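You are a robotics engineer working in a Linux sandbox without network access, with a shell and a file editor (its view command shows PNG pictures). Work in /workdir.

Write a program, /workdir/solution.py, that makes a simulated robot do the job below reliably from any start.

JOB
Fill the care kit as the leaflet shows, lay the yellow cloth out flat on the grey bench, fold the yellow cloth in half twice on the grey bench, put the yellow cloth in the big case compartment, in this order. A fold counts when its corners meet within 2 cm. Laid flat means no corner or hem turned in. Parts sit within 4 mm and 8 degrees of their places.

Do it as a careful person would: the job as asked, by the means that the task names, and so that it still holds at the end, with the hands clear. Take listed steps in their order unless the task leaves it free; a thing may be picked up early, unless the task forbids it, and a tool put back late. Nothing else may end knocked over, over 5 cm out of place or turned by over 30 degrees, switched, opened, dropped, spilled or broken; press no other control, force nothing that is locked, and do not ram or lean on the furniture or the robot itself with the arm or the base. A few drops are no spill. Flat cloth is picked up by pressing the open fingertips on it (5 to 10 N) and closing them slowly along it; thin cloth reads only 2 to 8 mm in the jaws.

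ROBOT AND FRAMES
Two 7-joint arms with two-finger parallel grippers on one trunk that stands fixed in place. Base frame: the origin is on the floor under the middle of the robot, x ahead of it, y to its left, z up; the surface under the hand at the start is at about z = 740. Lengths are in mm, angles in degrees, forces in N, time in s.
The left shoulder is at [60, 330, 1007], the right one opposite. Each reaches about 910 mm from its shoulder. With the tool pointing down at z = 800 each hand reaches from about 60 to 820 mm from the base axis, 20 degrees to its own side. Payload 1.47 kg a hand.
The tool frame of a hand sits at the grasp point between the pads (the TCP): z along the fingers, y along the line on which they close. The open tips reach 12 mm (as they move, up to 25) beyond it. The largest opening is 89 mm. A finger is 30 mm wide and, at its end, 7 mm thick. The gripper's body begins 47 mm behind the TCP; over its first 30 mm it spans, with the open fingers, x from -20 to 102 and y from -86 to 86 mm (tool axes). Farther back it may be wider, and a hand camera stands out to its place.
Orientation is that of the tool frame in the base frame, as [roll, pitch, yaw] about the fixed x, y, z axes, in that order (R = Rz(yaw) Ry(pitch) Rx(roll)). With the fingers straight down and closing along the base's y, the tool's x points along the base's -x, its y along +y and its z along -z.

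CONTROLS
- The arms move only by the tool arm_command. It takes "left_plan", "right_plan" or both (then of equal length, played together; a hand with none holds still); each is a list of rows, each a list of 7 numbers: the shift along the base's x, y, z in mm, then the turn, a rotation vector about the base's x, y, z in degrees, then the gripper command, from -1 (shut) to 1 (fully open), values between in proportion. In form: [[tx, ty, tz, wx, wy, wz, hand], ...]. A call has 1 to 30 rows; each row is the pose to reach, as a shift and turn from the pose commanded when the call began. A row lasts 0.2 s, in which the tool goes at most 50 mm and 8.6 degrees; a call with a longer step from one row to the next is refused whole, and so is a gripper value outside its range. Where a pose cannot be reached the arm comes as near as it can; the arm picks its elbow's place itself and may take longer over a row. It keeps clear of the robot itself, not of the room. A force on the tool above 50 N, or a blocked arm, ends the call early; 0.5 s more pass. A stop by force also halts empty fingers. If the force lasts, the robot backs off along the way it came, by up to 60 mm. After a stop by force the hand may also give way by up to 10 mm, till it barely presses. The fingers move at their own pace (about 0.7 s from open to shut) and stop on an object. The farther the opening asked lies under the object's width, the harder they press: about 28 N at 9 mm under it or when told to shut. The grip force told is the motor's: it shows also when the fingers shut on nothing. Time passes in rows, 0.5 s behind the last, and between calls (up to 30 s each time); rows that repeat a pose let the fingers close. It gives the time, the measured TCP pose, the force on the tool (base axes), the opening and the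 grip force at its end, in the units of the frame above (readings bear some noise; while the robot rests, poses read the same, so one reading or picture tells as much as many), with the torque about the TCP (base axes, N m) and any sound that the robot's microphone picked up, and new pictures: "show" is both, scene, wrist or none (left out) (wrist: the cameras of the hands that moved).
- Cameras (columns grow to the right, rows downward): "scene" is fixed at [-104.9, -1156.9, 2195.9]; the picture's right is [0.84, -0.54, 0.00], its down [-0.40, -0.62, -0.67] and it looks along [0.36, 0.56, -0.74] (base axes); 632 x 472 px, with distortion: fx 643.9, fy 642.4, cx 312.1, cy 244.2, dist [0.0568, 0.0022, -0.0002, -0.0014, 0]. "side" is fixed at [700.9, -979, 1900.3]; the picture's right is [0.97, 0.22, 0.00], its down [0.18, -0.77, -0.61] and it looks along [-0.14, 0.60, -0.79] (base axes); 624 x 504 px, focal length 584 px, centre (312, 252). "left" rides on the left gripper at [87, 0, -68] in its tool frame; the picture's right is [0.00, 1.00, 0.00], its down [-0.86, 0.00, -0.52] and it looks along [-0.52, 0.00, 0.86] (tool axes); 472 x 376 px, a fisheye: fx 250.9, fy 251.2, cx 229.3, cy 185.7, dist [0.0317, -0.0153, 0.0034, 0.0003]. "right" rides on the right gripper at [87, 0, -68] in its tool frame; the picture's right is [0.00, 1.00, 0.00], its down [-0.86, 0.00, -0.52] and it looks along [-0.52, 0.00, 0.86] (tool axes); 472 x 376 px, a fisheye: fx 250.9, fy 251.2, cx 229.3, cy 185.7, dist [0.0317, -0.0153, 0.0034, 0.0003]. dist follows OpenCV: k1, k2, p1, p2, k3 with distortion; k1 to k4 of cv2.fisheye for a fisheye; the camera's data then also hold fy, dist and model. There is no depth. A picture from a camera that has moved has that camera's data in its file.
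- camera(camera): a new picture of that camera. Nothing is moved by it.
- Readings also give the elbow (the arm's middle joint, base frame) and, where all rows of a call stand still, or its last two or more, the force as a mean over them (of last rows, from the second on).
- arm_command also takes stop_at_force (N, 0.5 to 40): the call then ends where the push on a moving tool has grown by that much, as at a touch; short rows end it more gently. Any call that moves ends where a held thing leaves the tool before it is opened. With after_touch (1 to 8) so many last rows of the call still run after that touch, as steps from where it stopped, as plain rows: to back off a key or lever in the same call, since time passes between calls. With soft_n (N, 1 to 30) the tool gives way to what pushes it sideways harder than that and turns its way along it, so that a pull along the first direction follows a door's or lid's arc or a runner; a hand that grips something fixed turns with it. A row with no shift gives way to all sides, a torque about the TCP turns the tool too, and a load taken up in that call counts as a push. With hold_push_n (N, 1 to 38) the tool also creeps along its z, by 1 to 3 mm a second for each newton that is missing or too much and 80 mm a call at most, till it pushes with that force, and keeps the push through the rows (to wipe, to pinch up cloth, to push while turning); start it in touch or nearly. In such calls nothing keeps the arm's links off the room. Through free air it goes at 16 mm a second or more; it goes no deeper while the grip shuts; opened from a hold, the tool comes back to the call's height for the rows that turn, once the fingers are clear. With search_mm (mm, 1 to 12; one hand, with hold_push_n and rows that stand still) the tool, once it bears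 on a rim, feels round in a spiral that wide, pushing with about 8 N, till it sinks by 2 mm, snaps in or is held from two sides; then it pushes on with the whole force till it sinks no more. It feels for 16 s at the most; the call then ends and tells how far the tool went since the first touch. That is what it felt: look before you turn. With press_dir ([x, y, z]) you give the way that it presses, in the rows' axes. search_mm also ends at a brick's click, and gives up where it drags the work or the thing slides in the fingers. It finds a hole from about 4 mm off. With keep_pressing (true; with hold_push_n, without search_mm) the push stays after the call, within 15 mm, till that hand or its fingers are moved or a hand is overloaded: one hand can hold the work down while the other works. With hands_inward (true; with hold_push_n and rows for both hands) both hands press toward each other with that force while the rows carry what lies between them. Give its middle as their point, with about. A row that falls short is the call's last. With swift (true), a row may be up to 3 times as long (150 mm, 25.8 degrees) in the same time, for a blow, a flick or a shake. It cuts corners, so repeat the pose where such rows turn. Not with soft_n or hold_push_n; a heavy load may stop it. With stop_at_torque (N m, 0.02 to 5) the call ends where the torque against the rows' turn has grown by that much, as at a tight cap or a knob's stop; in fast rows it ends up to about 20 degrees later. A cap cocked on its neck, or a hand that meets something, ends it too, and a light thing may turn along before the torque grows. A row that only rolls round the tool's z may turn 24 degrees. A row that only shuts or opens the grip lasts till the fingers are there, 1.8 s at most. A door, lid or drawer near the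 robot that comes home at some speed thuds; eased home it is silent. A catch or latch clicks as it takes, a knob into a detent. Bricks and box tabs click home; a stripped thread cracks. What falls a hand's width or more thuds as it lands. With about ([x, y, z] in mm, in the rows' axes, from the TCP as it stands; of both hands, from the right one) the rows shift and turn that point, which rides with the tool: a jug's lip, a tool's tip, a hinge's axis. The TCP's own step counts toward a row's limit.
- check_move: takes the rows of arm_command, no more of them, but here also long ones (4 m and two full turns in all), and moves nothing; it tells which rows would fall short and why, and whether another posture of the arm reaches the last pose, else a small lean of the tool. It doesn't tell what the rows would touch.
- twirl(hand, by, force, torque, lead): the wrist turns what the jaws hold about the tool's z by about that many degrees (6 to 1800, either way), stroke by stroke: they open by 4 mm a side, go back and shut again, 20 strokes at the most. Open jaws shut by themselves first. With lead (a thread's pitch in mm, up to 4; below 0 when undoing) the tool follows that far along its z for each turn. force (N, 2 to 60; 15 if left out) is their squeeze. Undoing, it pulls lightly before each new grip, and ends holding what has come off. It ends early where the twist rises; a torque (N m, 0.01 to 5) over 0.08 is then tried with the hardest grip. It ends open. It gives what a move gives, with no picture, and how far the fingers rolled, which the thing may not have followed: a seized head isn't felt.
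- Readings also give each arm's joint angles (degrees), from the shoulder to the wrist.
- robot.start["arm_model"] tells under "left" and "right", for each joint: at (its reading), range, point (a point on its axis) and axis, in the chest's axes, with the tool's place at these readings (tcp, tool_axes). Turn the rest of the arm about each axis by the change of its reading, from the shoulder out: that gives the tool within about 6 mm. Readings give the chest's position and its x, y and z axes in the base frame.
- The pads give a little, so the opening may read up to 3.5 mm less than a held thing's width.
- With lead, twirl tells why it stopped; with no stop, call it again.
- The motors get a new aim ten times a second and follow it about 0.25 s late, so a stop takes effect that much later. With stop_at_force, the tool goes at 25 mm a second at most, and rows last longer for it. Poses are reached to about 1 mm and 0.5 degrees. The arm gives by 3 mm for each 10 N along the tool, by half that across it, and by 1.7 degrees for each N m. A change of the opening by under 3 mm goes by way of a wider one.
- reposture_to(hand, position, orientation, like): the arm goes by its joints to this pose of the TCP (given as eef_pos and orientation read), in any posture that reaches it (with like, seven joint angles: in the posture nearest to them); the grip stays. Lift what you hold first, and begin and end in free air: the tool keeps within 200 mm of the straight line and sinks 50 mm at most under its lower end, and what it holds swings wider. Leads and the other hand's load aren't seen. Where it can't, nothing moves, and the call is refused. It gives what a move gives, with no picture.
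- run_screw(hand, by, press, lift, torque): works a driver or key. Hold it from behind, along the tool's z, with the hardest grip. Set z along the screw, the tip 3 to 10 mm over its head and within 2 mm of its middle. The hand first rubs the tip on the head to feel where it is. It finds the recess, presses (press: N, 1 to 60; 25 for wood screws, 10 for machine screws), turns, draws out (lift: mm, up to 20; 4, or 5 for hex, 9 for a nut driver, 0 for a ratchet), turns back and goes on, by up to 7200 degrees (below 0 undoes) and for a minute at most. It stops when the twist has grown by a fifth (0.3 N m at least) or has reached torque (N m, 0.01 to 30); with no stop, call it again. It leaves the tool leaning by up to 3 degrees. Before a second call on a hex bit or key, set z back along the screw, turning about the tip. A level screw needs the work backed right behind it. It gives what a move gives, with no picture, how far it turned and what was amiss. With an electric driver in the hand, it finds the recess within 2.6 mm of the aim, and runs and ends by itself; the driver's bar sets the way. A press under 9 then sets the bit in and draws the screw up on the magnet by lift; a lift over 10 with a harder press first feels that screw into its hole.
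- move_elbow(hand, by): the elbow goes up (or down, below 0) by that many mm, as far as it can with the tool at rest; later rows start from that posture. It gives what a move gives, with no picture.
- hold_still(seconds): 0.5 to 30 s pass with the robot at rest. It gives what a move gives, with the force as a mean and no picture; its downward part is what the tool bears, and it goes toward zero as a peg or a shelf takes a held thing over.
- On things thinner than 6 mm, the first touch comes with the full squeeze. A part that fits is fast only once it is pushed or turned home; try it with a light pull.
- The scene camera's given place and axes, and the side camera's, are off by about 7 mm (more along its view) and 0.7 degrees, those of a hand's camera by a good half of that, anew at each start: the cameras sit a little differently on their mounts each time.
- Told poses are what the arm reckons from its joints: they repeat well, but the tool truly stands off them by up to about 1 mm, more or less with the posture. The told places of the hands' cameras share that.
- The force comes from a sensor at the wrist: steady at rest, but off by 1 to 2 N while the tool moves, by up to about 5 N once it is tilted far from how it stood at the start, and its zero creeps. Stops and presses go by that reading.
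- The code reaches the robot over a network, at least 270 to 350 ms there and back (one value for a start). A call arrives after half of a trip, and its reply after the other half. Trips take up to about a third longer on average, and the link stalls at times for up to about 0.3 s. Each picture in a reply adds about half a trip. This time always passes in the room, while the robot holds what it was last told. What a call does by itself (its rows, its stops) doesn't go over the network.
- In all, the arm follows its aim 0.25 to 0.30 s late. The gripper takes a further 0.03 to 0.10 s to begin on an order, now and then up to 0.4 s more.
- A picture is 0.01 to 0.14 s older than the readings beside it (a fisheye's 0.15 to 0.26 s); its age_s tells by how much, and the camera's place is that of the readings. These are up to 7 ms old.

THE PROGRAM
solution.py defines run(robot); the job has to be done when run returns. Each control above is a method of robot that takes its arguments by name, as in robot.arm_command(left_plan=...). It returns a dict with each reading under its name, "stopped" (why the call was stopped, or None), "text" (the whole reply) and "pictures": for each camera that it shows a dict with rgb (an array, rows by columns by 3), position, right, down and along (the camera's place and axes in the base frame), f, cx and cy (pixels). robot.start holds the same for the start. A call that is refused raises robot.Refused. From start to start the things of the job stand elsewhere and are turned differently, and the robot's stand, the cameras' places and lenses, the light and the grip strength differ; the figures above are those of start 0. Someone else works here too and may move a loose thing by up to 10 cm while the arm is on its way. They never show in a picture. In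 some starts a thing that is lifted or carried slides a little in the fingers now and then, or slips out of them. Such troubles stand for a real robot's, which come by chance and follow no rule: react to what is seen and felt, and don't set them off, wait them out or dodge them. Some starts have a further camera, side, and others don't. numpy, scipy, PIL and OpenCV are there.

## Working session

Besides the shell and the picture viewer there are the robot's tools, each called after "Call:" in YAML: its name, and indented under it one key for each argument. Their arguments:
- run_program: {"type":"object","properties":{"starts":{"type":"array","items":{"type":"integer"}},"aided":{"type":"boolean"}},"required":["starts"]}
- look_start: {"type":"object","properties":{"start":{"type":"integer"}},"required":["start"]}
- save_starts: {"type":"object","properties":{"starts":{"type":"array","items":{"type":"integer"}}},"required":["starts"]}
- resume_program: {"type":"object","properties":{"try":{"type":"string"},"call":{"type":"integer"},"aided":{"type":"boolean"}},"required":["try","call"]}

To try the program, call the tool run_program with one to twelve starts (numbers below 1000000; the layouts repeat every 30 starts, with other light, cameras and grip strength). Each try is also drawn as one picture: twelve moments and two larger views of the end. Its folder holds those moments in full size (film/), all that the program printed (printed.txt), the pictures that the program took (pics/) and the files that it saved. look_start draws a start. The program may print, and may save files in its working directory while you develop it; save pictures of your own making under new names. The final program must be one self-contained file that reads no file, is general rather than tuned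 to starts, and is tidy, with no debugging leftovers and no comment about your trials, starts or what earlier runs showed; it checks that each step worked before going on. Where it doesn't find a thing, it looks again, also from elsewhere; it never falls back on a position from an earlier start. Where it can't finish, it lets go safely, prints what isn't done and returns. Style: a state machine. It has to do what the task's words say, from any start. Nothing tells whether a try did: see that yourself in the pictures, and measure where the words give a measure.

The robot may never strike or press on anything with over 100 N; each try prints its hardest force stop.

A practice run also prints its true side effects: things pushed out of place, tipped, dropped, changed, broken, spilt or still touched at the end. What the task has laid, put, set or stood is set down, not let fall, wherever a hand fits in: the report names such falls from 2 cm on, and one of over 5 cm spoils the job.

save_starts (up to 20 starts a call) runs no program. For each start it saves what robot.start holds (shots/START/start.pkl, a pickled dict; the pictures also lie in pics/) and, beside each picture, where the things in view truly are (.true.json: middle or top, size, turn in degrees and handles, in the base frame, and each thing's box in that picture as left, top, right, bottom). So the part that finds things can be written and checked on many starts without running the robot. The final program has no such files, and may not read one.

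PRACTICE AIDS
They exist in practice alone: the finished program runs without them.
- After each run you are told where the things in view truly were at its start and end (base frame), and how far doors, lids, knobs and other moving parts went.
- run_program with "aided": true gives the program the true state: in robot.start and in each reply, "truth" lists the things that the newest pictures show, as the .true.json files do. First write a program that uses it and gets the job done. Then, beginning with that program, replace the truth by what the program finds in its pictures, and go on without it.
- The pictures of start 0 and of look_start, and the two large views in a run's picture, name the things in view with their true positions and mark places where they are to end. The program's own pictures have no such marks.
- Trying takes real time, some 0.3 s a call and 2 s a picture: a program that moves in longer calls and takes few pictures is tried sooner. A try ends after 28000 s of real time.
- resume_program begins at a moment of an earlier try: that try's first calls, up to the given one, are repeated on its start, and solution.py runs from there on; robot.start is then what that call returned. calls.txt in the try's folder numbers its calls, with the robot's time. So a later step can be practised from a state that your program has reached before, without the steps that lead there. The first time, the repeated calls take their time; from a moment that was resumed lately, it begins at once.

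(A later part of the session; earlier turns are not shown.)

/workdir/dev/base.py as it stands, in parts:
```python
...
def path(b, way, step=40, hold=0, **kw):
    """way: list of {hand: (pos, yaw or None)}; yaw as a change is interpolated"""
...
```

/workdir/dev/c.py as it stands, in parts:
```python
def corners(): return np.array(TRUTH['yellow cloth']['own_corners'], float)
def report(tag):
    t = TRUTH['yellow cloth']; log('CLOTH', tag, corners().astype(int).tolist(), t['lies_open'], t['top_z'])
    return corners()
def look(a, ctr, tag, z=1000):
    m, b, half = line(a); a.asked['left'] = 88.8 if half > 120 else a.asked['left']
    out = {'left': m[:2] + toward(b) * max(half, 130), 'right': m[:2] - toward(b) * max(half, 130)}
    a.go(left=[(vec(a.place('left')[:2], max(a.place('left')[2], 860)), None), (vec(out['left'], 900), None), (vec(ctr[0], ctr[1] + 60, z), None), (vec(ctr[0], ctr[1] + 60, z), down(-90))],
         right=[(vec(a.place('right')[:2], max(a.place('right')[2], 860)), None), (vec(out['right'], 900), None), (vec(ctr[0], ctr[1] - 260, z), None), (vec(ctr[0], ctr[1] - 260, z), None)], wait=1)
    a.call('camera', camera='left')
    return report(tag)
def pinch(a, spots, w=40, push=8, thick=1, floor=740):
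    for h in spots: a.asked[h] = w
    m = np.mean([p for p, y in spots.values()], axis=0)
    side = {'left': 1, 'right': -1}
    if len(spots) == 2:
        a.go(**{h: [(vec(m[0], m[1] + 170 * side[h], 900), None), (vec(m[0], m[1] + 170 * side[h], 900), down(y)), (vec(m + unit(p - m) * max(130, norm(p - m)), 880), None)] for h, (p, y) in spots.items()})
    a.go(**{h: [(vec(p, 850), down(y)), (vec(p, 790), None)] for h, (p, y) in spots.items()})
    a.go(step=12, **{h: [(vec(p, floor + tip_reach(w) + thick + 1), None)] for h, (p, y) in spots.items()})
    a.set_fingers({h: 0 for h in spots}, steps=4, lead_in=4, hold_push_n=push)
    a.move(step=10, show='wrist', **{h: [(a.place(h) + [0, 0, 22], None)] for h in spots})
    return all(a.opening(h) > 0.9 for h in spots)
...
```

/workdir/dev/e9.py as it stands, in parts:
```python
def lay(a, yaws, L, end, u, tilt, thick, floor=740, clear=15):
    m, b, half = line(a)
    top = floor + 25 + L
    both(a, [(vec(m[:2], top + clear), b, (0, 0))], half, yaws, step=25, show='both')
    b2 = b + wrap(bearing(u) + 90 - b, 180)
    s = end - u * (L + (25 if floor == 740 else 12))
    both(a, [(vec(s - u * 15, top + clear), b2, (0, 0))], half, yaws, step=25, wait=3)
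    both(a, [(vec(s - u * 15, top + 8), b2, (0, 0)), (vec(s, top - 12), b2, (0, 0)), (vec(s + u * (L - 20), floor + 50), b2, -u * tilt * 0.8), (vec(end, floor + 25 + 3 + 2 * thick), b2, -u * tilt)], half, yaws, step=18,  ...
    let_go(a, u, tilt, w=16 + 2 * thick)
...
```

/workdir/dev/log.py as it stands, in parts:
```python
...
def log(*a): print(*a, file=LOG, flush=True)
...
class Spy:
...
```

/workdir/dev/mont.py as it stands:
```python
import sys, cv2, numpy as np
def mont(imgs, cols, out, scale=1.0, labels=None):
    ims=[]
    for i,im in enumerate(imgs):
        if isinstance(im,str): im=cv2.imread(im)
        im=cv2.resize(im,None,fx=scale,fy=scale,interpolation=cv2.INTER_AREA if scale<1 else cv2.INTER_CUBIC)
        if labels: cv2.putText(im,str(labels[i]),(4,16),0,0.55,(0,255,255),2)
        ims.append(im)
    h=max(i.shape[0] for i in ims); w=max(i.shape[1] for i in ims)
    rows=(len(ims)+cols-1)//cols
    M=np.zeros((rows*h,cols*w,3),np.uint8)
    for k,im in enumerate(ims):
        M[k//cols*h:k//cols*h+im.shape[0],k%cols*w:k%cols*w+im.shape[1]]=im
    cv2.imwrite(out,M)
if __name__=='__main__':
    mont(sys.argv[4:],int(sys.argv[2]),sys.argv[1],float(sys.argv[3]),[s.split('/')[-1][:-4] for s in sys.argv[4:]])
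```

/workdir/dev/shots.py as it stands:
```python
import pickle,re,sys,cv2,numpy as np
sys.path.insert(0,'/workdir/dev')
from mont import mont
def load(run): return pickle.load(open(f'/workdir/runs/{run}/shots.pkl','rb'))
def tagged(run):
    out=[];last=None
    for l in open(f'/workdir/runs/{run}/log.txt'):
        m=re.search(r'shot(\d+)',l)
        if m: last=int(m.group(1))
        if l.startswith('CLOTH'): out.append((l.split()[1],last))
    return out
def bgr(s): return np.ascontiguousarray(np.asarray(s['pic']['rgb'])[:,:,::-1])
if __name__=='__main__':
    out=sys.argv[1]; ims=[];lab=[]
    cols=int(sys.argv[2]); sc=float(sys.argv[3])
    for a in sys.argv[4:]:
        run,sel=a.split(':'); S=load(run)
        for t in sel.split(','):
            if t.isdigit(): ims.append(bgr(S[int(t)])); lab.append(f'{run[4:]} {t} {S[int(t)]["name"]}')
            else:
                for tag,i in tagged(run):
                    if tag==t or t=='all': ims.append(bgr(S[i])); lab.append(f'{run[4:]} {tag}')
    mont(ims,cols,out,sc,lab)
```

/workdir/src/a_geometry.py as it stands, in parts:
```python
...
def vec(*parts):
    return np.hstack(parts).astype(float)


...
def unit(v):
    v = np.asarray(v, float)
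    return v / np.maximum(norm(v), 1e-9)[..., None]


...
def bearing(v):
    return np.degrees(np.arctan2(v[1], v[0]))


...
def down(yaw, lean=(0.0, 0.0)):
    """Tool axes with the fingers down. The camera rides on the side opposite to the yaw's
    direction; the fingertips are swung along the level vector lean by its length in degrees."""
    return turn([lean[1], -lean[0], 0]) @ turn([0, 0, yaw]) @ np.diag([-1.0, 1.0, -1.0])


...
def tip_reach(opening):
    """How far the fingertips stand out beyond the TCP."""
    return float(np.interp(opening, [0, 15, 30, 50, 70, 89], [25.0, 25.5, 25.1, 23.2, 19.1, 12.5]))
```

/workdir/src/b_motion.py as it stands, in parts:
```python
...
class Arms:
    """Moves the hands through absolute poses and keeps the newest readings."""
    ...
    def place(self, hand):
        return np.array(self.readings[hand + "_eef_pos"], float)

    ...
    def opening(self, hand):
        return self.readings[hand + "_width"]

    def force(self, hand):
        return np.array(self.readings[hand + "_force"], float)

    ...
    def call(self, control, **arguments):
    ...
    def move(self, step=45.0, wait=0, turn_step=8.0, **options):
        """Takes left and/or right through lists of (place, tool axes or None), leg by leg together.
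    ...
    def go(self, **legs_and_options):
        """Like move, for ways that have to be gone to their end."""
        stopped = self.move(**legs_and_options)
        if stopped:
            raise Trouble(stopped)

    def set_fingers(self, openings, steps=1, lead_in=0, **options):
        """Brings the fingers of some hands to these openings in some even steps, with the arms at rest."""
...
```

```bash
cd /workdir; tail -n +7 runs/012_start3/log.txt | cut -c1-330; python3 - <<'E'
import sys; sys.path.insert(0,'dev')
from shots import *
A=load('012_start3')
S=[(i,s) for i,s in enumerate(A) if i>1 and s['name'] in('left','right')]
mont([bgr(s)[20:320,60:400] for i,s in S],5,'v/a.png',1.05,[f'{i} {s["name"]}' for i,s in S])
E
```

```text
  #6 [137.3 r53] arm_com   L [454.4, 126.4, 766.4] y180 j7 59 w3.6 F[-1.0, 1.3, 7.3] R [326.8, 128.3, 766.8] y-0 j7 -101 w3.2 F[0.1, -1.1, 8.0] 
  #7 [138.8 r17] arm_com  shot3 L [452.2, 127.2, 784.6] y180 j7 57 w3.2 F[-0.1, 0.3, -0.4] R [325.5, 126.0, 783.6] y-0 j7 -102 w3.2 F[0.1, 0.1, -0.2] 
  #8 [141.2 r24] arm_com  shot6 L [453.3, 126.8, 901.7] y-179 j7 50 w3.6 F[0.2, 0.2, -0.2] R [325.8, 126.1, 901.3] y1 j7 -110 w3.2 F[0.4, 0.3, 0.3] 
  #9 [144.4 r23] arm_com   L [451.0, 24.9, 900.1] y179 j7 60 w3.6 F[-0.2, -0.3, 0.0] R [325.1, 25.6, 900.8] y-0 j7 -127 w3.2 F[0.4, 0.3, -0.1] 
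  #10 [148.8 r43] arm_com   L [453.3, 186.0, 772.6] y-180 j7 52 w3.2 F[-0.1, 0.0, 0.2] R [326.5, 186.4, 772.2] y-0 j7 -99 w3.2 F[0.6, 0.0, 0.2] 
  #11 [150.6 r15] arm_com  shot8 L [453.6, 185.9, 772.7] y-180 j7 52 w20.4 F[0.0, 0.2, 0.1] R [326.5, 186.4, 772.1] y-0 j7 -99 w20.4 F[0.8, -0.3, 0.1] 
  #12 [152.6 r13] arm_com   L [453.5, 203.1, 808.9] y-180 j7 52 w20.4 F[-0.2, 0.1, -0.1] R [326.5, 203.7, 807.8] y-0 j7 -101 w20.4 F[0.8, -0.1, 0.3] 
  #13 [159.3 r9] arm_com   L [386.2, 187.0, 999.7] y-90 j7 138 w20.4 F[0.4, 0.3, -0.3] R [386.6, -133.3, 1000.1] y-0 j7 -135 w20.4 F[0.9, 0.0, 0.2] 
  #14 [None r3] camera left shot9 
CLOTH fold2 [[308, 51, 743], [313, 58, 741], [322, 36, 742], [324, 34, 742]] 0.27 768.0
GAP2 [[-9.0, 6.0, 1.0], [-4.0, 13.0, -1.0], [5.0, -9.0, 0.0], [7.0, -11.0, 0.0]]
  #15 [165.5 r8] arm_com   L [458.8, 181.4, 790.0] y-180 j7 58 w60.4 F[-0.2, 0.2, -0.3] R [332.9, 182.3, 790.1] y-0 j7 -100 w60.4 F[0.6, 0.4, 0.4] 
  #16 [166.8 r3] arm_com   L [460.0, 181.0, 766.0] y-180 j7 60 w60.4 F[0.2, 0.3, -0.2] R [331.5, 180.9, 766.2] y-0 j7 -98 w60.4 F[0.2, 0.0, 0.4] 
  #17 [171.0 r35] arm_com  shot11 L [460.4, 150.1, 767.1] y180 j7 63 w4.8 F[-1.1, 2.3, 7.0] R [333.0, 154.0, 768.3] y-0 j7 -99 w7.1 F[1.4, 1.7, 5.5] 
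  #18 [172.9 r22] arm_com  shot13 L [459.6, 150.9, 786.6] y180 j7 61 w4.4 F[-0.4, 0.3, -0.3] R [331.6, 151.2, 785.9] y-1 j7 -100 w6.8 F[0.7, 0.4, -0.1] 
  #19 [175.5 r28] arm_com  shot16 L [459.8, 151.3, 937.5] y-180 j7 53 w4.4 F[0.0, 0.2, -0.6] R [331.7, 151.0, 938.1] y0 j7 -108 w6.8 F[0.8, 0.2, 0.1] 
  #20 [180.8 r56] arm_com   L [408.0, -275.3, 937.4] y180 j7 68 w4.4 F[-1.2, 0.0, -0.6] R [279.0, -291.7, 937.3] y0 j7 -167 w6.8 F[1.6, 1.0, 0.0]  left hand out of reach, approached as far as the arm can: row 18 (row 18: the arm is stretched; short by 18.0 mm and 0.0 degrees)
TROUBLE the left hand fell short
```

View /workdir/v/a.png

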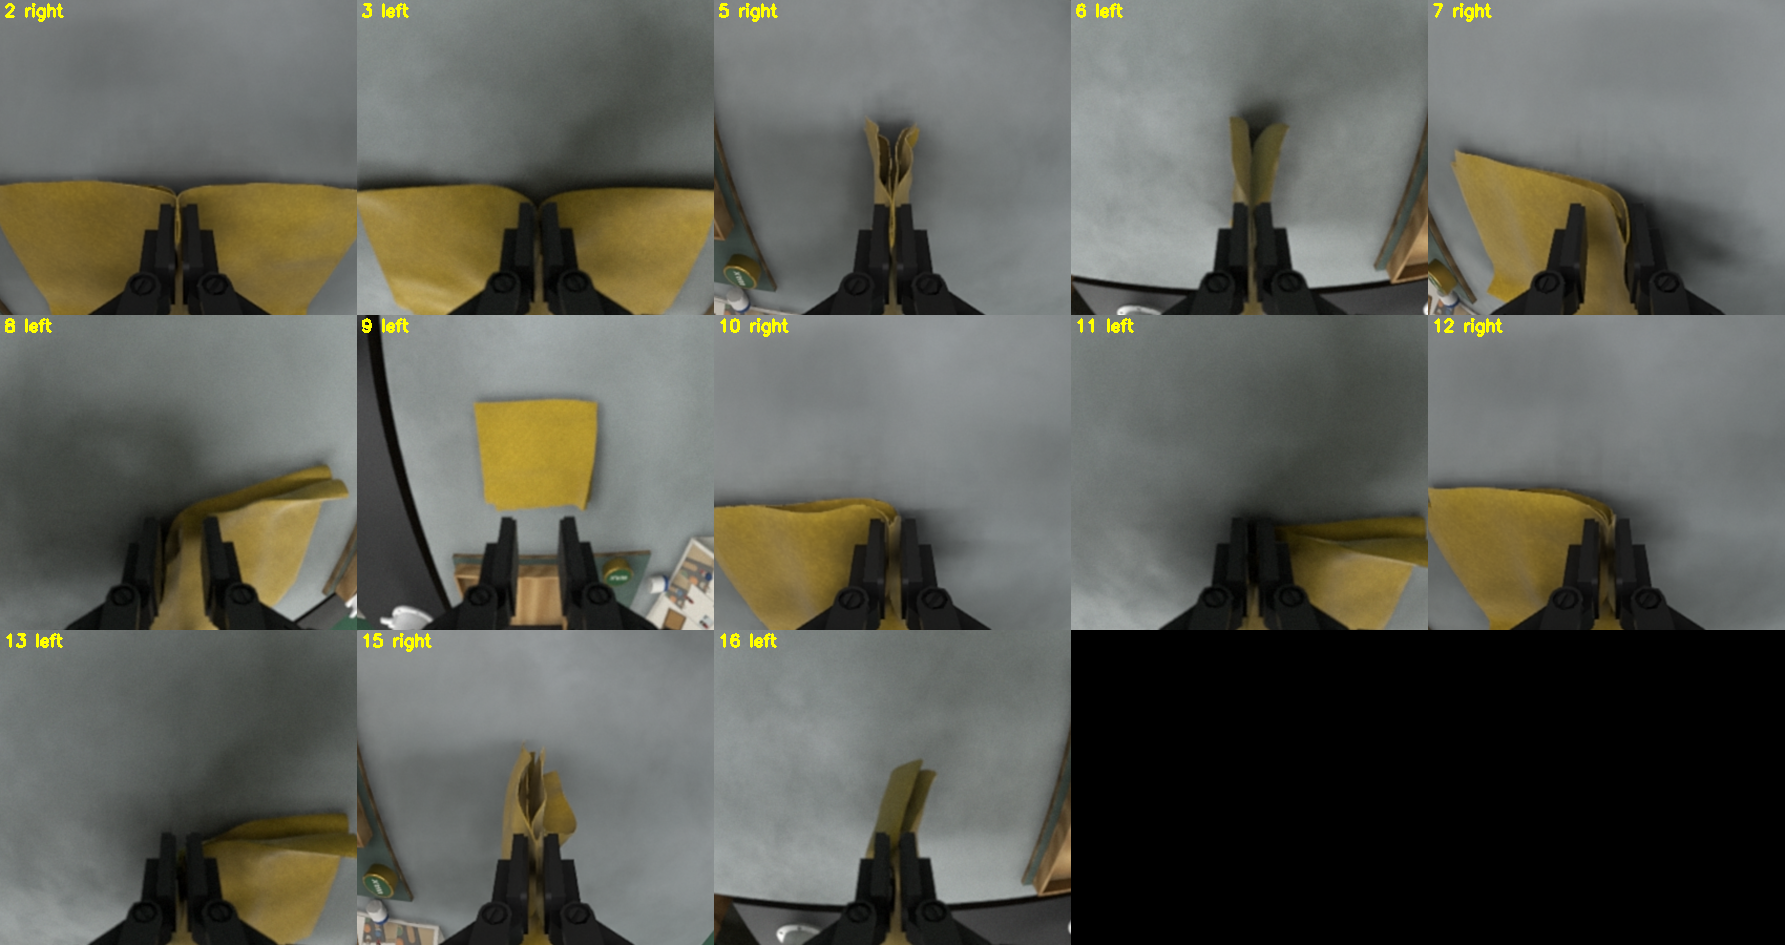

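```bash
cd /workdir; cat >> dev/log.py <<'E'
def ticket(name):
    import os
    for n in range(100):
        try: os.mkdir(f'/tmp/ticket_{name}_{n}'); return n
        except FileExistsError: pass
E
cat > dev/e10.py <<'E'
def work(robot):
    a = Arms(Spy(robot)); a.call('camera', camera='left'); c0 = report('start')
    n = ticket('e10'); w, push, lean, inset = [(70, 8, 0, 18), (86, 8, 0, 18), (70, 4, 0, 18), (70, 16, 0, 18), (70, 8, 8, 15), (70, 8, 0, 5)][n % 6]
    log('VARIANT', n, w, push, lean, inset)
    a.go(left=[(vec(400, 420, 1000), None)], right=[(vec(330, -50, 900), None)])
    h = 'right'; p = vec(311 + inset, 126); a.asked[h] = w; R = down(0, (lean, 0))
    p = p - R[:2, 2] * 22
    a.go(right=[(vec(p, 800), R)])
    a.go(step=12, right=[(vec(p, 740 + tip_reach(w) + 3 + lean / 4), None)])
    for i, k in enumerate(np.arange(w - 10, -9, -10).clip(0)):
        a.set_fingers({h: k}, steps=1, lead_in=4 if i == 0 else 0, hold_push_n=push, show='wrist')
        c = corners()
        log('GATHER', w - a.opening(h), 'top', (c[0] - c0[0])[1], (c0[1] - c[1])[1], 'bottom', (c[3] - c0[3])[1], (c0[2] - c[2])[1], 'F', a.force(h))
    a.move(step=10, show='wrist', right=[(a.place(h) + [0, 0, 22], None)])
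    log('GATHER width', a.opening(h))
E
./mk e10
```

```text
(no output)
```

Call:
resume_program:
  try: "runs/009_start3"
  call: 37
  aided: true

```text
start 3: the program ran to its end; ended at 141 s after 13 calls; force stops 0; side effects: care cloth is still touched; picture: runs/013_start3/film.png
truly, at the start (base frame, mm): wax tin middle [533.0, -95.0, 765.0], turned 174.0 degrees; round sponge middle [491.0, -457.0, 755.0], turned -22.0 degrees; oil bottle middle [550.0, -432.0, 790.0], turned 93.0 degrees; grease tub middle [639.0, -154.0, 758.0], turned -89.0 degrees; paint bottle middle [477.0, -335.0, 777.0], turned 71.0 degrees; saddle brush middle [576.0, -334.0, 768.0], turned 103.0 degrees; yellow cloth middle [539.0, 314.0, 758.0], its own corners [[412.0, 306.0, 742.0], [515.0, 314.0, 741.0], [658.0, 398.0, 741.0], [546.0, 247.0, 741.0]], 25% lying open; grey bench top [585.0, -50.0, 740.0], turned -90.0 degrees; big case compartment top [343.0, -187.0, 757.0], turned -90.0 degrees; care kit work board middle [415.0, -250.0, 746.0], turned -90.0 degrees; care kit case middle [343.0, -250.0, 767.0], turned -90.0 degrees; care kit leaflet middle [766.0, -254.0, 873.0], turned -94.0 degrees
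truly, at the end (base frame, mm): wax tin middle [533.0, -95.0, 765.0], turned 174.0 degrees; round sponge middle [491.0, -457.0, 755.0], turned -22.0 degrees; oil bottle middle [550.0, -432.0, 790.0], turned 93.0 degrees; grease tub middle [639.0, -154.0, 758.0], turned -89.0 degrees; paint bottle middle [477.0, -335.0, 777.0], turned 71.0 degrees; saddle brush middle [576.0, -334.0, 768.0], turned 103.0 degrees; yellow cloth middle [371.0, 129.0, 747.0], its own corners [[280.0, 14.0, 741.0], [289.0, 237.0, 745.0], [287.0, 253.0, 741.0], [282.0, 17.0, 741.0]], 43% lying open; grey bench top [585.0, -50.0, 740.0], turned -90.0 degrees; big case compartment top [343.0, -187.0, 757.0], turned -90.0 degrees; care kit work board middle [415.0, -250.0, 746.0], turned -90.0 degrees; care kit case middle [343.0, -250.0, 767.0], turned -90.0 degrees
```

Call:
resume_program:
  try: "runs/009_start3"
  call: 37
  aided: true

```text
start 3: the program ran to its end; ended at 145 s after 15 calls; force stops 0; side effects: care cloth is still touched; picture: runs/014_start3/film.png
truly, at the start (base frame, mm): wax tin middle [533.0, -95.0, 765.0], turned 174.0 degrees; round sponge middle [491.0, -457.0, 755.0], turned -22.0 degrees; oil bottle middle [550.0, -432.0, 790.0], turned 93.0 degrees; grease tub middle [639.0, -154.0, 758.0], turned -89.0 degrees; paint bottle middle [477.0, -335.0, 777.0], turned 71.0 degrees; saddle brush middle [576.0, -334.0, 768.0], turned 103.0 degrees; yellow cloth middle [539.0, 314.0, 758.0], its own corners [[412.0, 306.0, 742.0], [515.0, 314.0, 741.0], [658.0, 398.0, 741.0], [546.0, 247.0, 741.0]], 25% lying open; grey bench top [585.0, -50.0, 740.0], turned -90.0 degrees; big case compartment top [343.0, -187.0, 757.0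], turned -90.0 degrees; care kit work board middle [415.0, -250.0, 746.0], turned -90.0 degrees; care kit case middle [343.0, -250.0, 767.0], turned -90.0 degrees; care kit leaflet middle [766.0, -254.0, 873.0], turned -94.0 degrees
truly, at the end (base frame, mm): wax tin middle [533.0, -95.0, 765.0], turned 174.0 degrees; round sponge middle [491.0, -457.0, 755.0], turned -22.0 degrees; oil bottle middle [550.0, -432.0, 790.0], turned 93.0 degrees; grease tub middle [639.0, -154.0, 758.0], turned -89.0 degrees; paint bottle middle [477.0, -335.0, 777.0], turned 71.0 degrees; saddle brush middle [576.0, -334.0, 768.0], turned 103.0 degrees; yellow cloth middle [373.0, 127.0, 749.0], its own corners [[283.0, 13.0, 741.0], [287.0, 233.0, 746.0], [283.0, 246.0, 741.0], [286.0, 18.0, 741.0]], 43% lying open; grey bench top [585.0, -50.0, 740.0], turned -90.0 degrees; big case compartment top [343.0, -187.0, 757.0], turned -90.0 degrees; care kit work board middle [415.0, -250.0, 746.0], turned -90.0 degrees; care kit case middle [343.0, -250.0, 767.0], turned -90.0 degrees
```

```bash
cd /workdir; grep -hE "VARIANT|GATHER|TROUBLE" runs/01[34]_start3/log.txt | cut -c1-200
```

```text
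VARIANT 0 70 8 0 18
GATHER 9.600000000000001 top 7.0 2.0 bottom 7.0 2.0 F [ 0.4 -0.8  8.7]
GATHER 20.9 top 13.0 9.0 bottom 14.0 9.0 F [ 0.7 -0.9  6.9]
GATHER 30.4 top 20.0 14.0 bottom 20.0 13.0 F [1.3 0.  7.9]
GATHER 39.6 top 27.0 21.0 bottom 27.0 20.0 F [ 0.7 -0.2  9. ]
GATHER 51.6 top 33.0 28.0 bottom 33.0 27.0 F [ 0.1 -1.1  8.2]
GATHER 60.8 top 39.0 33.0 bottom 39.0 31.0 F [ 0.3 -1.3  8.7]
GATHER 67.3 top 44.0 38.0 bottom 41.0 33.0 F [-0.2 -1.1  8.2]
GATHER width 2.7
VARIANT 1 86 8 0 18
GATHER 8.799999999999997 top 7.0 2.0 bottom 8.0 2.0 F [-0.3 -0.4  8.7]
GATHER 19.200000000000003 top 15.0 7.0 bottom 15.0 6.0 F [0.4 0.6 8. ]
GATHER 29.6 top 20.0 13.0 bottom 20.0 13.0 F [1.1 0.4 7.8]
GATHER 39.6 top 27.0 21.0 bottom 27.0 21.0 F [ 0.4 -0.8  8.5]
GATHER 51.1 top 33.0 27.0 bottom 33.0 27.0 F [ 1.  -0.6  7.3]
GATHER 60.8 top 40.0 33.0 bottom 39.0 33.0 F [0.2 0.3 8.3]
GATHER 70.0 top 46.0 38.0 bottom 45.0 37.0 F [0.4 1.  6.5]
GATHER 73.2 top 45.0 39.0 bottom 44.0 38.0 F [ 0.6 -0.2  8.5]
GATHER 73.2 top 45.0 39.0 bottom 44.0 38.0 F [ 0.5 -0.2  8.3]
GATHER width 2.7
```

```bash
cd /workdir; cat > dev/trail.py <<'E'
import sys; sys.path.insert(0,'/workdir/dev')
from shots import *
for run in sys.argv[1:]:
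    last=None
    for i,s in enumerate(load(run)):
        for t in s['truth'] or []:
            if t['name']=='yellow cloth' and t['own_corners']!=last:
                last=t['own_corners']; r=s['readings']; print(i,np.array(last).astype(int).tolist(),t['lies_open'],t['top_z'],'w',r['left_width'],r['right_width'])
E
python3 dev/trail.py 012_start3 010_start3;  python3 - <<'E'
import sys; sys.path.insert(0,'dev')
from shots import *
A=load('013_start3');B=load('014_start3')
S=A[2:]+B[2:10:1]
mont([bgr(s)[130:290,120:340] for s in S],8,'v/a.png',1.05)
E
```

```text
0 [[310, -32, 741], [313, 279, 747], [311, 286, 741], [311, -26, 741]] 0.51 753.0 w 16.3 16.0
2 [[310, 2, 743], [317, 248, 745], [320, 261, 742], [317, -4, 742]] 0.42 790.0 w 3.2 3.2
4 [[309, 103, 753], [315, 147, 755], [326, 151, 741], [326, 98, 741]] 0.07 907.0 w 3.6 3.2
7 [[308, 51, 743], [313, 58, 741], [322, 36, 742], [324, 34, 742]] 0.26 773.0 w 20.4 20.4
10 [[311, 50, 745], [315, 56, 741], [324, 33, 742], [327, 32, 742]] 0.2 772.0 w 4.8 7.1
12 [[309, 42, 743], [313, 49, 741], [322, 26, 741], [325, 24, 741]] 0.21 790.0 w 4.4 6.8
14 [[306, 143, 807], [341, 171, 792], [319, 160, 785], [322, 151, 789]] 0.08 941.0 w 4.4 6.8
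0 [[310, -32, 741], [313, 279, 747], [311, 286, 741], [311, -26, 741]] 0.51 753.0 w 16.3 16.0
2 [[306, -13, 744], [318, 264, 746], [319, 278, 742], [310, -16, 742]] 0.46 776.0 w 2.0 2.4
4 [[307, 120, 750], [317, 144, 754], [341, 162, 759], [364, 68, 741]] 0.13 908.0 w 2.0 2.4
7 [[322, 41, 741], [327, 109, 741], [364, 130, 758], [379, 17, 741]] 0.27 779.0 w 16.0 16.3
```

View /workdir/v/a.png

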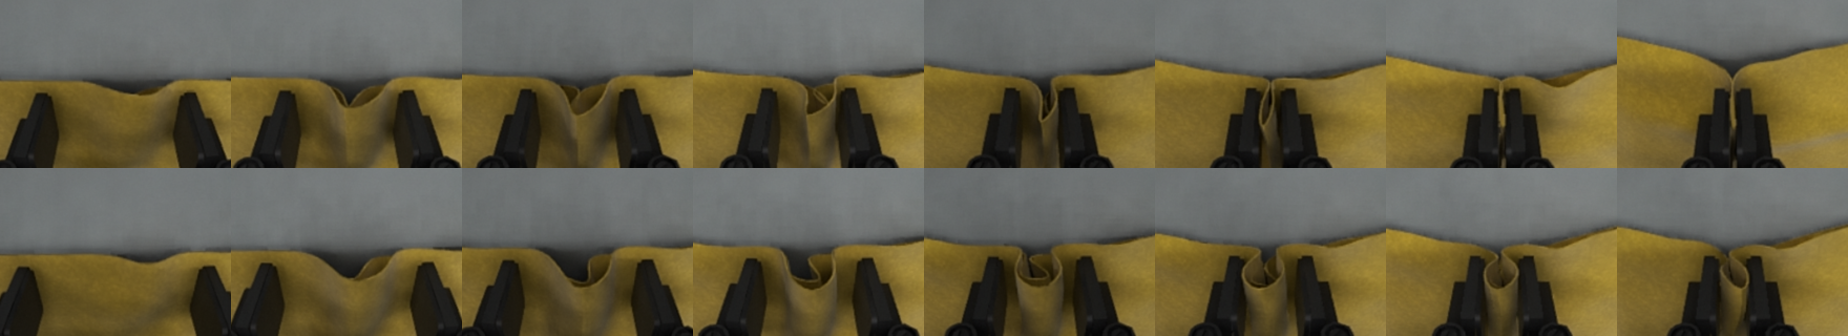

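```bash
cd /workdir; python3 - <<'E'
s=open('dev/c.py').read()
s=s.replace("steps=4, lead_in=4, hold_push_n=push)","steps=int(w / 6), lead_in=4, hold_push_n=push, show='wrist')")
open('dev/c.py','w').write(s)
s=open('dev/e9.py').read()
i=s.index('def work')
s=s[:i].replace("top + clear), b, (0, 0))], half, yaws, step=25, show='both')","top + clear), b, (0, 0))], half, yaws, step=25, show='wrist', wait=2)").replace("half, yaws, step=18, wait=1)","half, yaws, step=18, wait=1, show='wrist')")
open('dev/lay.py','w').write(s)
open('dev/e11.py','w').write(s+'''def work(robot):
    a = Arms(Spy(robot)); a.call('camera', camera='left'); c = report('start')
    w = (80, 66)[ticket('e11') % 2]
    m = c.mean(0)[:2] + [75, 0]; yaws = {'left': 180, 'right': 0}
    c = c[:, :2]; e = c.mean(0); v = unit(c[1] + c[2] - c[0] - c[3]); n = vec(v[1], -v[0])
    b = bearing(n)
    pinch(a, {'left': (e + n * 140, b + 180), 'right': (e + n * 14, b)}, w=w, thick=2)
    lay(a, yaws, 168 - w / 2, e + n * 78 + v * 60, v, 25, 2, clear=25)
    c = look(a, m, 'fold2'); log('GAP2', w, (c - c.mean(0)).round().tolist())
''')
E
./mk e11
```

```text
(no output)
```

Call:
resume_program:
  try: "runs/009_start3"
  call: 37
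  aided: true

```text
start 3: the program ran to its end; ended at 159 s after 14 calls; force stops 0; side effects: none; picture: runs/015_start3/film.png
truly, at the start (base frame, mm): wax tin middle [533.0, -95.0, 765.0], turned 174.0 degrees; round sponge middle [491.0, -457.0, 755.0], turned -22.0 degrees; oil bottle middle [550.0, -432.0, 790.0], turned 93.0 degrees; grease tub middle [639.0, -154.0, 758.0], turned -89.0 degrees; paint bottle middle [477.0, -335.0, 777.0], turned 71.0 degrees; saddle brush middle [576.0, -334.0, 768.0], turned 103.0 degrees; yellow cloth middle [539.0, 314.0, 758.0], its own corners [[412.0, 306.0, 742.0], [515.0, 314.0, 741.0], [658.0, 398.0, 741.0], [546.0, 247.0, 741.0]], 25% lying open; grey bench top [585.0, -50.0, 740.0], turned -90.0 degrees; big case compartment top [343.0, -187.0, 757.0], turned -90.0 degrees; care kit work board middle [415.0, -250.0, 746.0], turned -90.0 degrees; care kit case middle [343.0, -250.0, 767.0], turned -90.0 degrees; care kit leaflet middle [766.0, -254.0, 873.0], turned -94.0 degrees
truly, at the end (base frame, mm): wax tin middle [533.0, -95.0, 765.0], turned 174.0 degrees; round sponge middle [491.0, -457.0, 755.0], turned -22.0 degrees; oil bottle middle [550.0, -432.0, 790.0], turned 93.0 degrees; grease tub middle [639.0, -154.0, 758.0], turned -89.0 degrees; paint bottle middle [477.0, -335.0, 777.0], turned 71.0 degrees; saddle brush middle [576.0, -334.0, 768.0], turned 103.0 degrees; yellow cloth middle [383.0, 124.0, 743.0], its own corners [[304.0, 51.0, 746.0], [324.0, 75.0, 741.0], [320.0, 41.0, 742.0], [308.0, 50.0, 745.0]], 26% lying open; grey bench top [585.0, -50.0, 740.0], turned -90.0 degrees; big case compartment top [343.0, -187.0, 757.0], turned -90.0 degrees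; care kit work board middle [415.0, -250.0, 746.0], turned -90.0 degrees; care kit case middle [343.0, -250.0, 767.0], turned -90.0 degrees; care kit leaflet middle [766.0, -254.0, 873.0], turned -94.0 degrees
```

Call:
resume_program:
  try: "runs/009_start3"
  call: 37
  aided: true

```text
start 3: the program ran to its end; ended at 160 s after 14 calls; force stops 0; side effects: none; picture: runs/016_start3/film.png
truly, at the start (base frame, mm): wax tin middle [533.0, -95.0, 765.0], turned 174.0 degrees; round sponge middle [491.0, -457.0, 755.0], turned -22.0 degrees; oil bottle middle [550.0, -432.0, 790.0], turned 93.0 degrees; grease tub middle [639.0, -154.0, 758.0], turned -89.0 degrees; paint bottle middle [477.0, -335.0, 777.0], turned 71.0 degrees; saddle brush middle [576.0, -334.0, 768.0], turned 103.0 degrees; yellow cloth middle [539.0, 314.0, 758.0], its own corners [[412.0, 306.0, 742.0], [515.0, 314.0, 741.0], [658.0, 398.0, 741.0], [546.0, 247.0, 741.0]], 25% lying open; grey bench top [585.0, -50.0, 740.0], turned -90.0 degrees; big case compartment top [343.0, -187.0, 757.0], turned -90.0 degrees; care kit work board middle [415.0, -250.0, 746.0], turned -90.0 degrees; care kit case middle [343.0, -250.0, 767.0], turned -90.0 degrees; care kit leaflet middle [766.0, -254.0, 873.0], turned -94.0 degrees
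truly, at the end (base frame, mm): wax tin middle [533.0, -95.0, 765.0], turned 174.0 degrees; round sponge middle [491.0, -457.0, 755.0], turned -22.0 degrees; oil bottle middle [550.0, -432.0, 790.0], turned 93.0 degrees; grease tub middle [639.0, -154.0, 758.0], turned -89.0 degrees; paint bottle middle [477.0, -335.0, 777.0], turned 71.0 degrees; saddle brush middle [576.0, -334.0, 768.0], turned 103.0 degrees; yellow cloth middle [388.0, 122.0, 743.0], its own corners [[309.0, 49.0, 745.0], [313.0, 59.0, 741.0], [323.0, 37.0, 742.0], [325.0, 35.0, 742.0]], 27% lying open; grey bench top [585.0, -50.0, 740.0], turned -90.0 degrees; big case compartment top [343.0, -187.0, 757.0], turned -90.0 degrees; care kit work board middle [415.0, -250.0, 746.0], turned -90.0 degrees; care kit case middle [343.0, -250.0, 767.0], turned -90.0 degrees; care kit leaflet middle [766.0, -254.0, 873.0], turned -94.0 degrees
```

```bash
cd /workdir; python3 dev/trail.py 015_start3 016_start3; grep -hE "GAP|TROUBLE" runs/01[56]_start3/log.txt | cut -c1-200; grep -h "#6 " runs/015_start3/log.txt
```

```text
0 [[310, -32, 741], [313, 279, 747], [311, 286, 741], [311, -26, 741]] 0.51 753.0 w 16.3 16.0
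2 [[305, 6, 742], [319, 248, 747], [320, 262, 742], [308, 8, 741]] 0.4 774.0 w 2.7 3.2
4 [[305, 6, 742], [318, 247, 746], [320, 261, 742], [308, 8, 741]] 0.39 792.0 w 2.7 2.7
6 [[303, 115, 770], [313, 148, 774], [321, 138, 752], [309, 129, 767]] 0.07 924.0 w 2.7 2.7
8 [[304, 52, 744], [325, 75, 741], [320, 41, 742], [308, 51, 743]] 0.23 778.0 w 2.7 3.2
10 [[304, 51, 745], [324, 75, 741], [320, 41, 742], [308, 50, 744]] 0.25 773.0 w 19.6 20.1
12 [[304, 51, 746], [324, 75, 741], [320, 41, 742], [308, 50, 745]] 0.26 757.0 w 19.6 20.1
0 [[310, -32, 741], [313, 279, 747], [311, 286, 741], [311, -26, 741]] 0.51 753.0 w 16.3 16.0
2 [[308, 2, 744], [319, 251, 747], [319, 262, 741], [313, -2, 742]] 0.42 773.0 w 2.7 2.7
4 [[309, 4, 743], [318, 247, 745], [321, 260, 742], [315, -1, 742]] 0.41 791.0 w 2.7 2.7
6 [[308, 113, 776], [315, 148, 779], [324, 136, 759], [326, 124, 759]] 0.07 931.0 w 2.7 2.7
8 [[309, 50, 745], [313, 59, 741], [323, 37, 742], [325, 35, 742]] 0.25 776.0 w 2.7 2.7
10 [[309, 49, 745], [313, 59, 741], [323, 37, 742], [325, 35, 742]] 0.26 773.0 w 19.6 20.1
GAP2 80 [[-10.0, -3.0, 2.0], [10.0, 21.0, -2.0], [6.0, -13.0, -2.0], [-6.0, -4.0, 2.0]]
GAP2 66 [[-8.0, 4.0, 2.0], [-4.0, 14.0, -2.0], [6.0, -8.0, -0.0], [8.0, -10.0, -0.0]]
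  #6 [135.3 r52] arm_com  shot3 L [452.8, 125.5, 766.5] y179 j7 61 w2.7 F[-0.9, 0.6, 6.7] R [326.0, 128.2, 766.7] y-0 j7 -100 w3.2 F[0.0, -1.3, 8.4] 
```

```bash
cd /workdir; python3 - <<'E'
import sys; sys.path.insert(0,'dev')
from shots import *
A=load('015_start3');B=load('016_start3')
mont([bgr(s)[100:300,110:350] for s in A[2:10:2]+B[2:10:2]+A[3:10:2]],4,'v/a.png',1.9)
E
```

```text
(no output)
```

View /workdir/v/a.png

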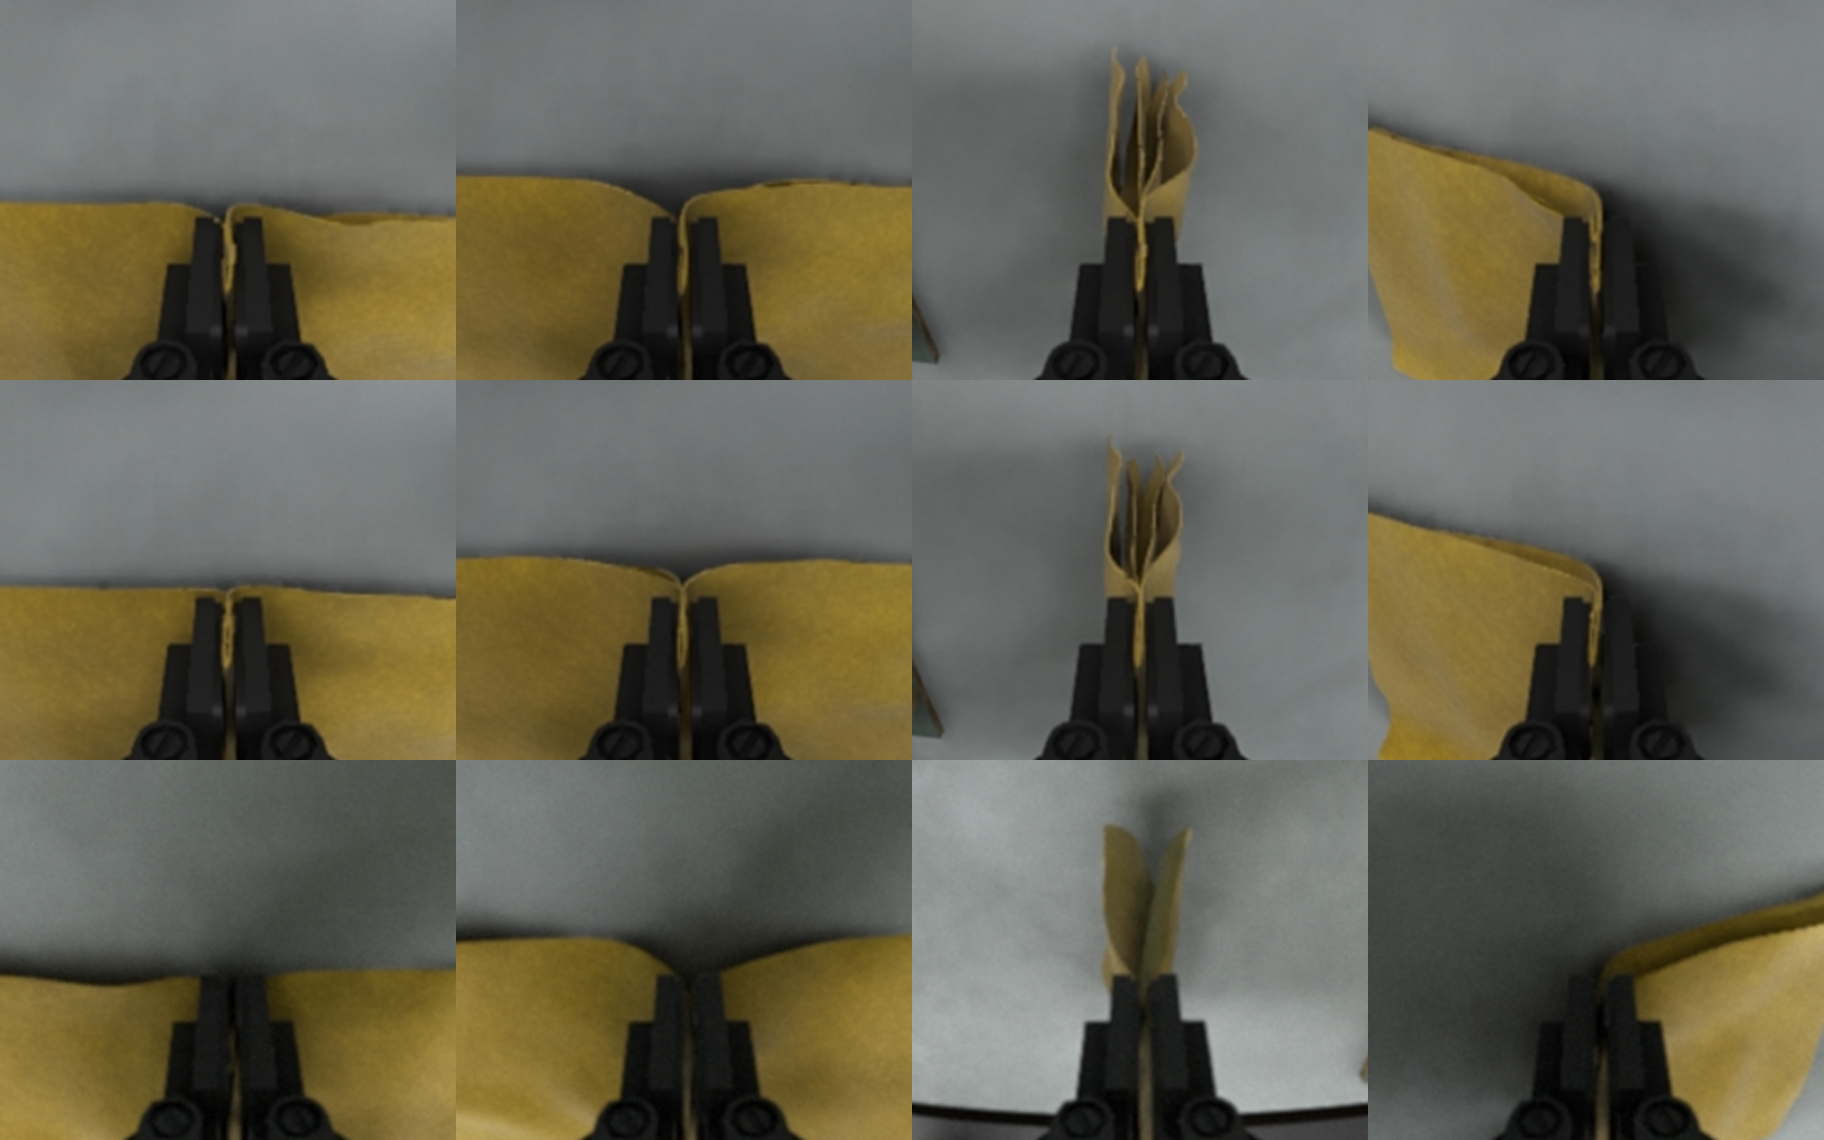

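```bash
cd /workdir; cat dev/lay.py > dev/e12.py; cat >> dev/e12.py <<'E'
def work(robot):
    a = Arms(Spy(robot)); a.call('camera', camera='left'); c = report('start')
    w, last, push = [(76, 5, 8), (76, 0, 3.5), (76, 3, 5), (76, 0, 14)][ticket('e12') % 4]
    m = c.mean(0)[:2] + [75, 0]; yaws = {'left': 180, 'right': 0}
    c = c[:, :2]; e = c.mean(0); v = unit(c[1] + c[2] - c[0] - c[3]); n = vec(v[1], -v[0])
    b = bearing(n); log('GAP variant', w, last, push)
    spots = {'left': (e + n * 142, b + 180), 'right': (e + n * 16, b)}
    m = e + n * 78; side = {'left': 1, 'right': -1}
    for h in spots: a.asked[h] = w
    a.go(**{h: [(vec(m[0], m[1] + 170 * side[h], 900), None), (vec(m[0], m[1] + 170 * side[h], 900), down(y)), (vec(m + unit(p - m) * 130, 880), None), (vec(p, 850), None), (vec(p, 790), None)] for h, (p, y) in spots.items()})
    a.go(step=12, **{h: [(vec(p, 740 + tip_reach(w) + 3), None)] for h, (p, y) in spots.items()})
    a.set_fingers({h: 46 for h in spots}, steps=5, lead_in=4, hold_push_n=push, show='wrist')
    a.set_fingers({h: 22 for h in spots}, steps=4, hold_push_n=push, show='wrist')
    a.set_fingers({h: 12 for h in spots}, steps=2, hold_push_n=push, show='wrist')
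    a.set_fingers({h: last for h in spots}, steps=1, hold_push_n=push, show='wrist')
    a.move(step=10, show='wrist', **{h: [(a.place(h) + [0, 0, 22], None)] for h in spots})
    a.move(step=25, show='wrist', wait=3, **{h: [(vec(a.place(h)[:2], 930), None)] for h in spots})
E
./mk e12
```

```text
(no output)
```

Call:
resume_program:
  try: "runs/009_start3"
  call: 37
  aided: true

```text
start 3: the program ran to its end; ended at 142 s after 10 calls; force stops 0; side effects: care cloth is still touched; picture: runs/017_start3/film.png
truly, at the start (base frame, mm): wax tin middle [533.0, -95.0, 765.0], turned 174.0 degrees; round sponge middle [491.0, -457.0, 755.0], turned -22.0 degrees; oil bottle middle [550.0, -432.0, 790.0], turned 93.0 degrees; grease tub middle [639.0, -154.0, 758.0], turned -89.0 degrees; paint bottle middle [477.0, -335.0, 777.0], turned 71.0 degrees; saddle brush middle [576.0, -334.0, 768.0], turned 103.0 degrees; yellow cloth middle [539.0, 314.0, 758.0], its own corners [[412.0, 306.0, 742.0], [515.0, 314.0, 741.0], [658.0, 398.0, 741.0], [546.0, 247.0, 741.0]], 25% lying open; grey bench top [585.0, -50.0, 740.0], turned -90.0 degrees; big case compartment top [343.0, -187.0, 757.0], turned -90.0 degrees; care kit work board middle [415.0, -250.0, 746.0], turned -90.0 degrees; care kit case middle [343.0, -250.0, 767.0], turned -90.0 degrees; care kit leaflet middle [766.0, -254.0, 873.0], turned -94.0 degrees
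truly, at the end (base frame, mm): wax tin middle [533.0, -95.0, 765.0], turned 174.0 degrees; round sponge middle [491.0, -457.0, 755.0], turned -22.0 degrees; oil bottle middle [550.0, -432.0, 790.0], turned 93.0 degrees; grease tub middle [639.0, -154.0, 758.0], turned -89.0 degrees; paint bottle middle [477.0, -335.0, 777.0], turned 71.0 degrees; saddle brush middle [576.0, -334.0, 768.0], turned 103.0 degrees; yellow cloth middle [383.0, 126.0, 848.0], its own corners [[305.0, 119.0, 780.0], [312.0, 141.0, 783.0], [316.0, 131.0, 762.0], [319.0, 123.0, 763.0]], 5% lying open; grey bench top [585.0, -50.0, 740.0], turned -90.0 degrees; big case compartment top [343.0, -187.0, 757.0], turned -90.0 degrees; care kit work board middle [415.0, -250.0, 746.0], turned -90.0 degrees
```

Call:
resume_program:
  try: "runs/009_start3"
  call: 37
  aided: true

```text
start 3: the program ran to its end; ended at 147 s after 10 calls; force stops 0; side effects: care cloth is still touched; picture: runs/018_start3/film.png
truly, at the start (base frame, mm): wax tin middle [533.0, -95.0, 765.0], turned 174.0 degrees; round sponge middle [491.0, -457.0, 755.0], turned -22.0 degrees; oil bottle middle [550.0, -432.0, 790.0], turned 93.0 degrees; grease tub middle [639.0, -154.0, 758.0], turned -89.0 degrees; paint bottle middle [477.0, -335.0, 777.0], turned 71.0 degrees; saddle brush middle [576.0, -334.0, 768.0], turned 103.0 degrees; yellow cloth middle [539.0, 314.0, 758.0], its own corners [[412.0, 306.0, 742.0], [515.0, 314.0, 741.0], [658.0, 398.0, 741.0], [546.0, 247.0, 741.0]], 25% lying open; grey bench top [585.0, -50.0, 740.0], turned -90.0 degrees; big case compartment top [343.0, -187.0, 757.0], turned -90.0 degrees; care kit work board middle [415.0, -250.0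, 746.0], turned -90.0 degrees; care kit case middle [343.0, -250.0, 767.0], turned -90.0 degrees; care kit leaflet middle [766.0, -254.0, 873.0], turned -94.0 degrees
truly, at the end (base frame, mm): wax tin middle [533.0, -95.0, 765.0], turned 174.0 degrees; round sponge middle [491.0, -457.0, 755.0], turned -22.0 degrees; oil bottle middle [550.0, -432.0, 790.0], turned 93.0 degrees; grease tub middle [639.0, -154.0, 758.0], turned -89.0 degrees; paint bottle middle [477.0, -335.0, 777.0], turned 71.0 degrees; saddle brush middle [576.0, -334.0, 768.0], turned 103.0 degrees; yellow cloth middle [386.0, 126.0, 851.0], its own corners [[307.0, 118.0, 780.0], [316.0, 144.0, 782.0], [327.0, 134.0, 762.0], [312.0, 122.0, 779.0]], 6% lying open; grey bench top [585.0, -50.0, 740.0], turned -90.0 degrees; big case compartment top [343.0, -187.0, 757.0], turned -90.0 degrees; care kit work board middle [415.0, -250.0, 746.0], turned -90.0 degrees
```

```bash
cd /workdir; grep -hE "GAP|TROUBLE" runs/01[78]_start3/log.txt | cut -c1-200; python3 dev/trail.py 017_start3 018_start3;  python3 - <<'E'
import sys; sys.path.insert(0,'dev')
from shots import *
A=load('017_start3');B=load('018_start3')
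mont([bgr(s)[130:290,160:300] for s in A[2::2]+B[2::2]],6,'v/a.png',2.2)
E
```

```text
GAP variant 76 5 8
GAP variant 76 0 3.5
0 [[310, -32, 741], [313, 279, 747], [311, 286, 741], [311, -26, 741]] 0.51 753.0 w 16.3 16.0
2 [[308, -14, 741], [318, 266, 748], [316, 274, 741], [310, -9, 741]] 0.47 767.0 w 44.9 45.2
4 [[308, -3, 742], [318, 255, 747], [317, 265, 741], [310, 0, 741]] 0.43 772.0 w 21.2 21.2
6 [[309, 2, 743], [321, 253, 747], [321, 264, 741], [312, 2, 742]] 0.42 772.0 w 11.2 11.2
8 [[307, 6, 745], [321, 252, 747], [321, 264, 742], [313, 2, 743]] 0.42 773.0 w 5.3 3.6
10 [[309, 3, 743], [315, 247, 745], [318, 262, 742], [315, -4, 742]] 0.42 790.0 w 4.8 3.6
12 [[305, 120, 780], [312, 139, 782], [316, 129, 762], [319, 122, 763]] 0.05 935.0 w 4.8 3.6
0 [[310, -32, 741], [313, 279, 747], [311, 286, 741], [311, -26, 741]] 0.51 753.0 w 16.3 16.0
2 [[308, -15, 741], [316, 265, 747], [314, 273, 741], [310, -10, 741]] 0.47 765.0 w 44.9 44.9
4 [[308, -4, 741], [314, 252, 747], [312, 260, 741], [309, 2, 741]] 0.43 769.0 w 20.7 20.7
6 [[310, -1, 742], [316, 251, 747], [314, 259, 741], [311, 4, 742]] 0.42 770.0 w 11.2 13.9
8 [[306, 5, 742], [317, 251, 747], [315, 259, 741], [309, 6, 741]] 0.42 773.0 w 2.7 3.2
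10 [[306, 7, 742], [316, 245, 747], [316, 256, 741], [309, 9, 741]] 0.4 793.0 w 2.7 3.2
12 [[307, 118, 781], [316, 143, 782], [327, 133, 762], [312, 122, 779]] 0.06 935.0 w 2.7 3.2
```

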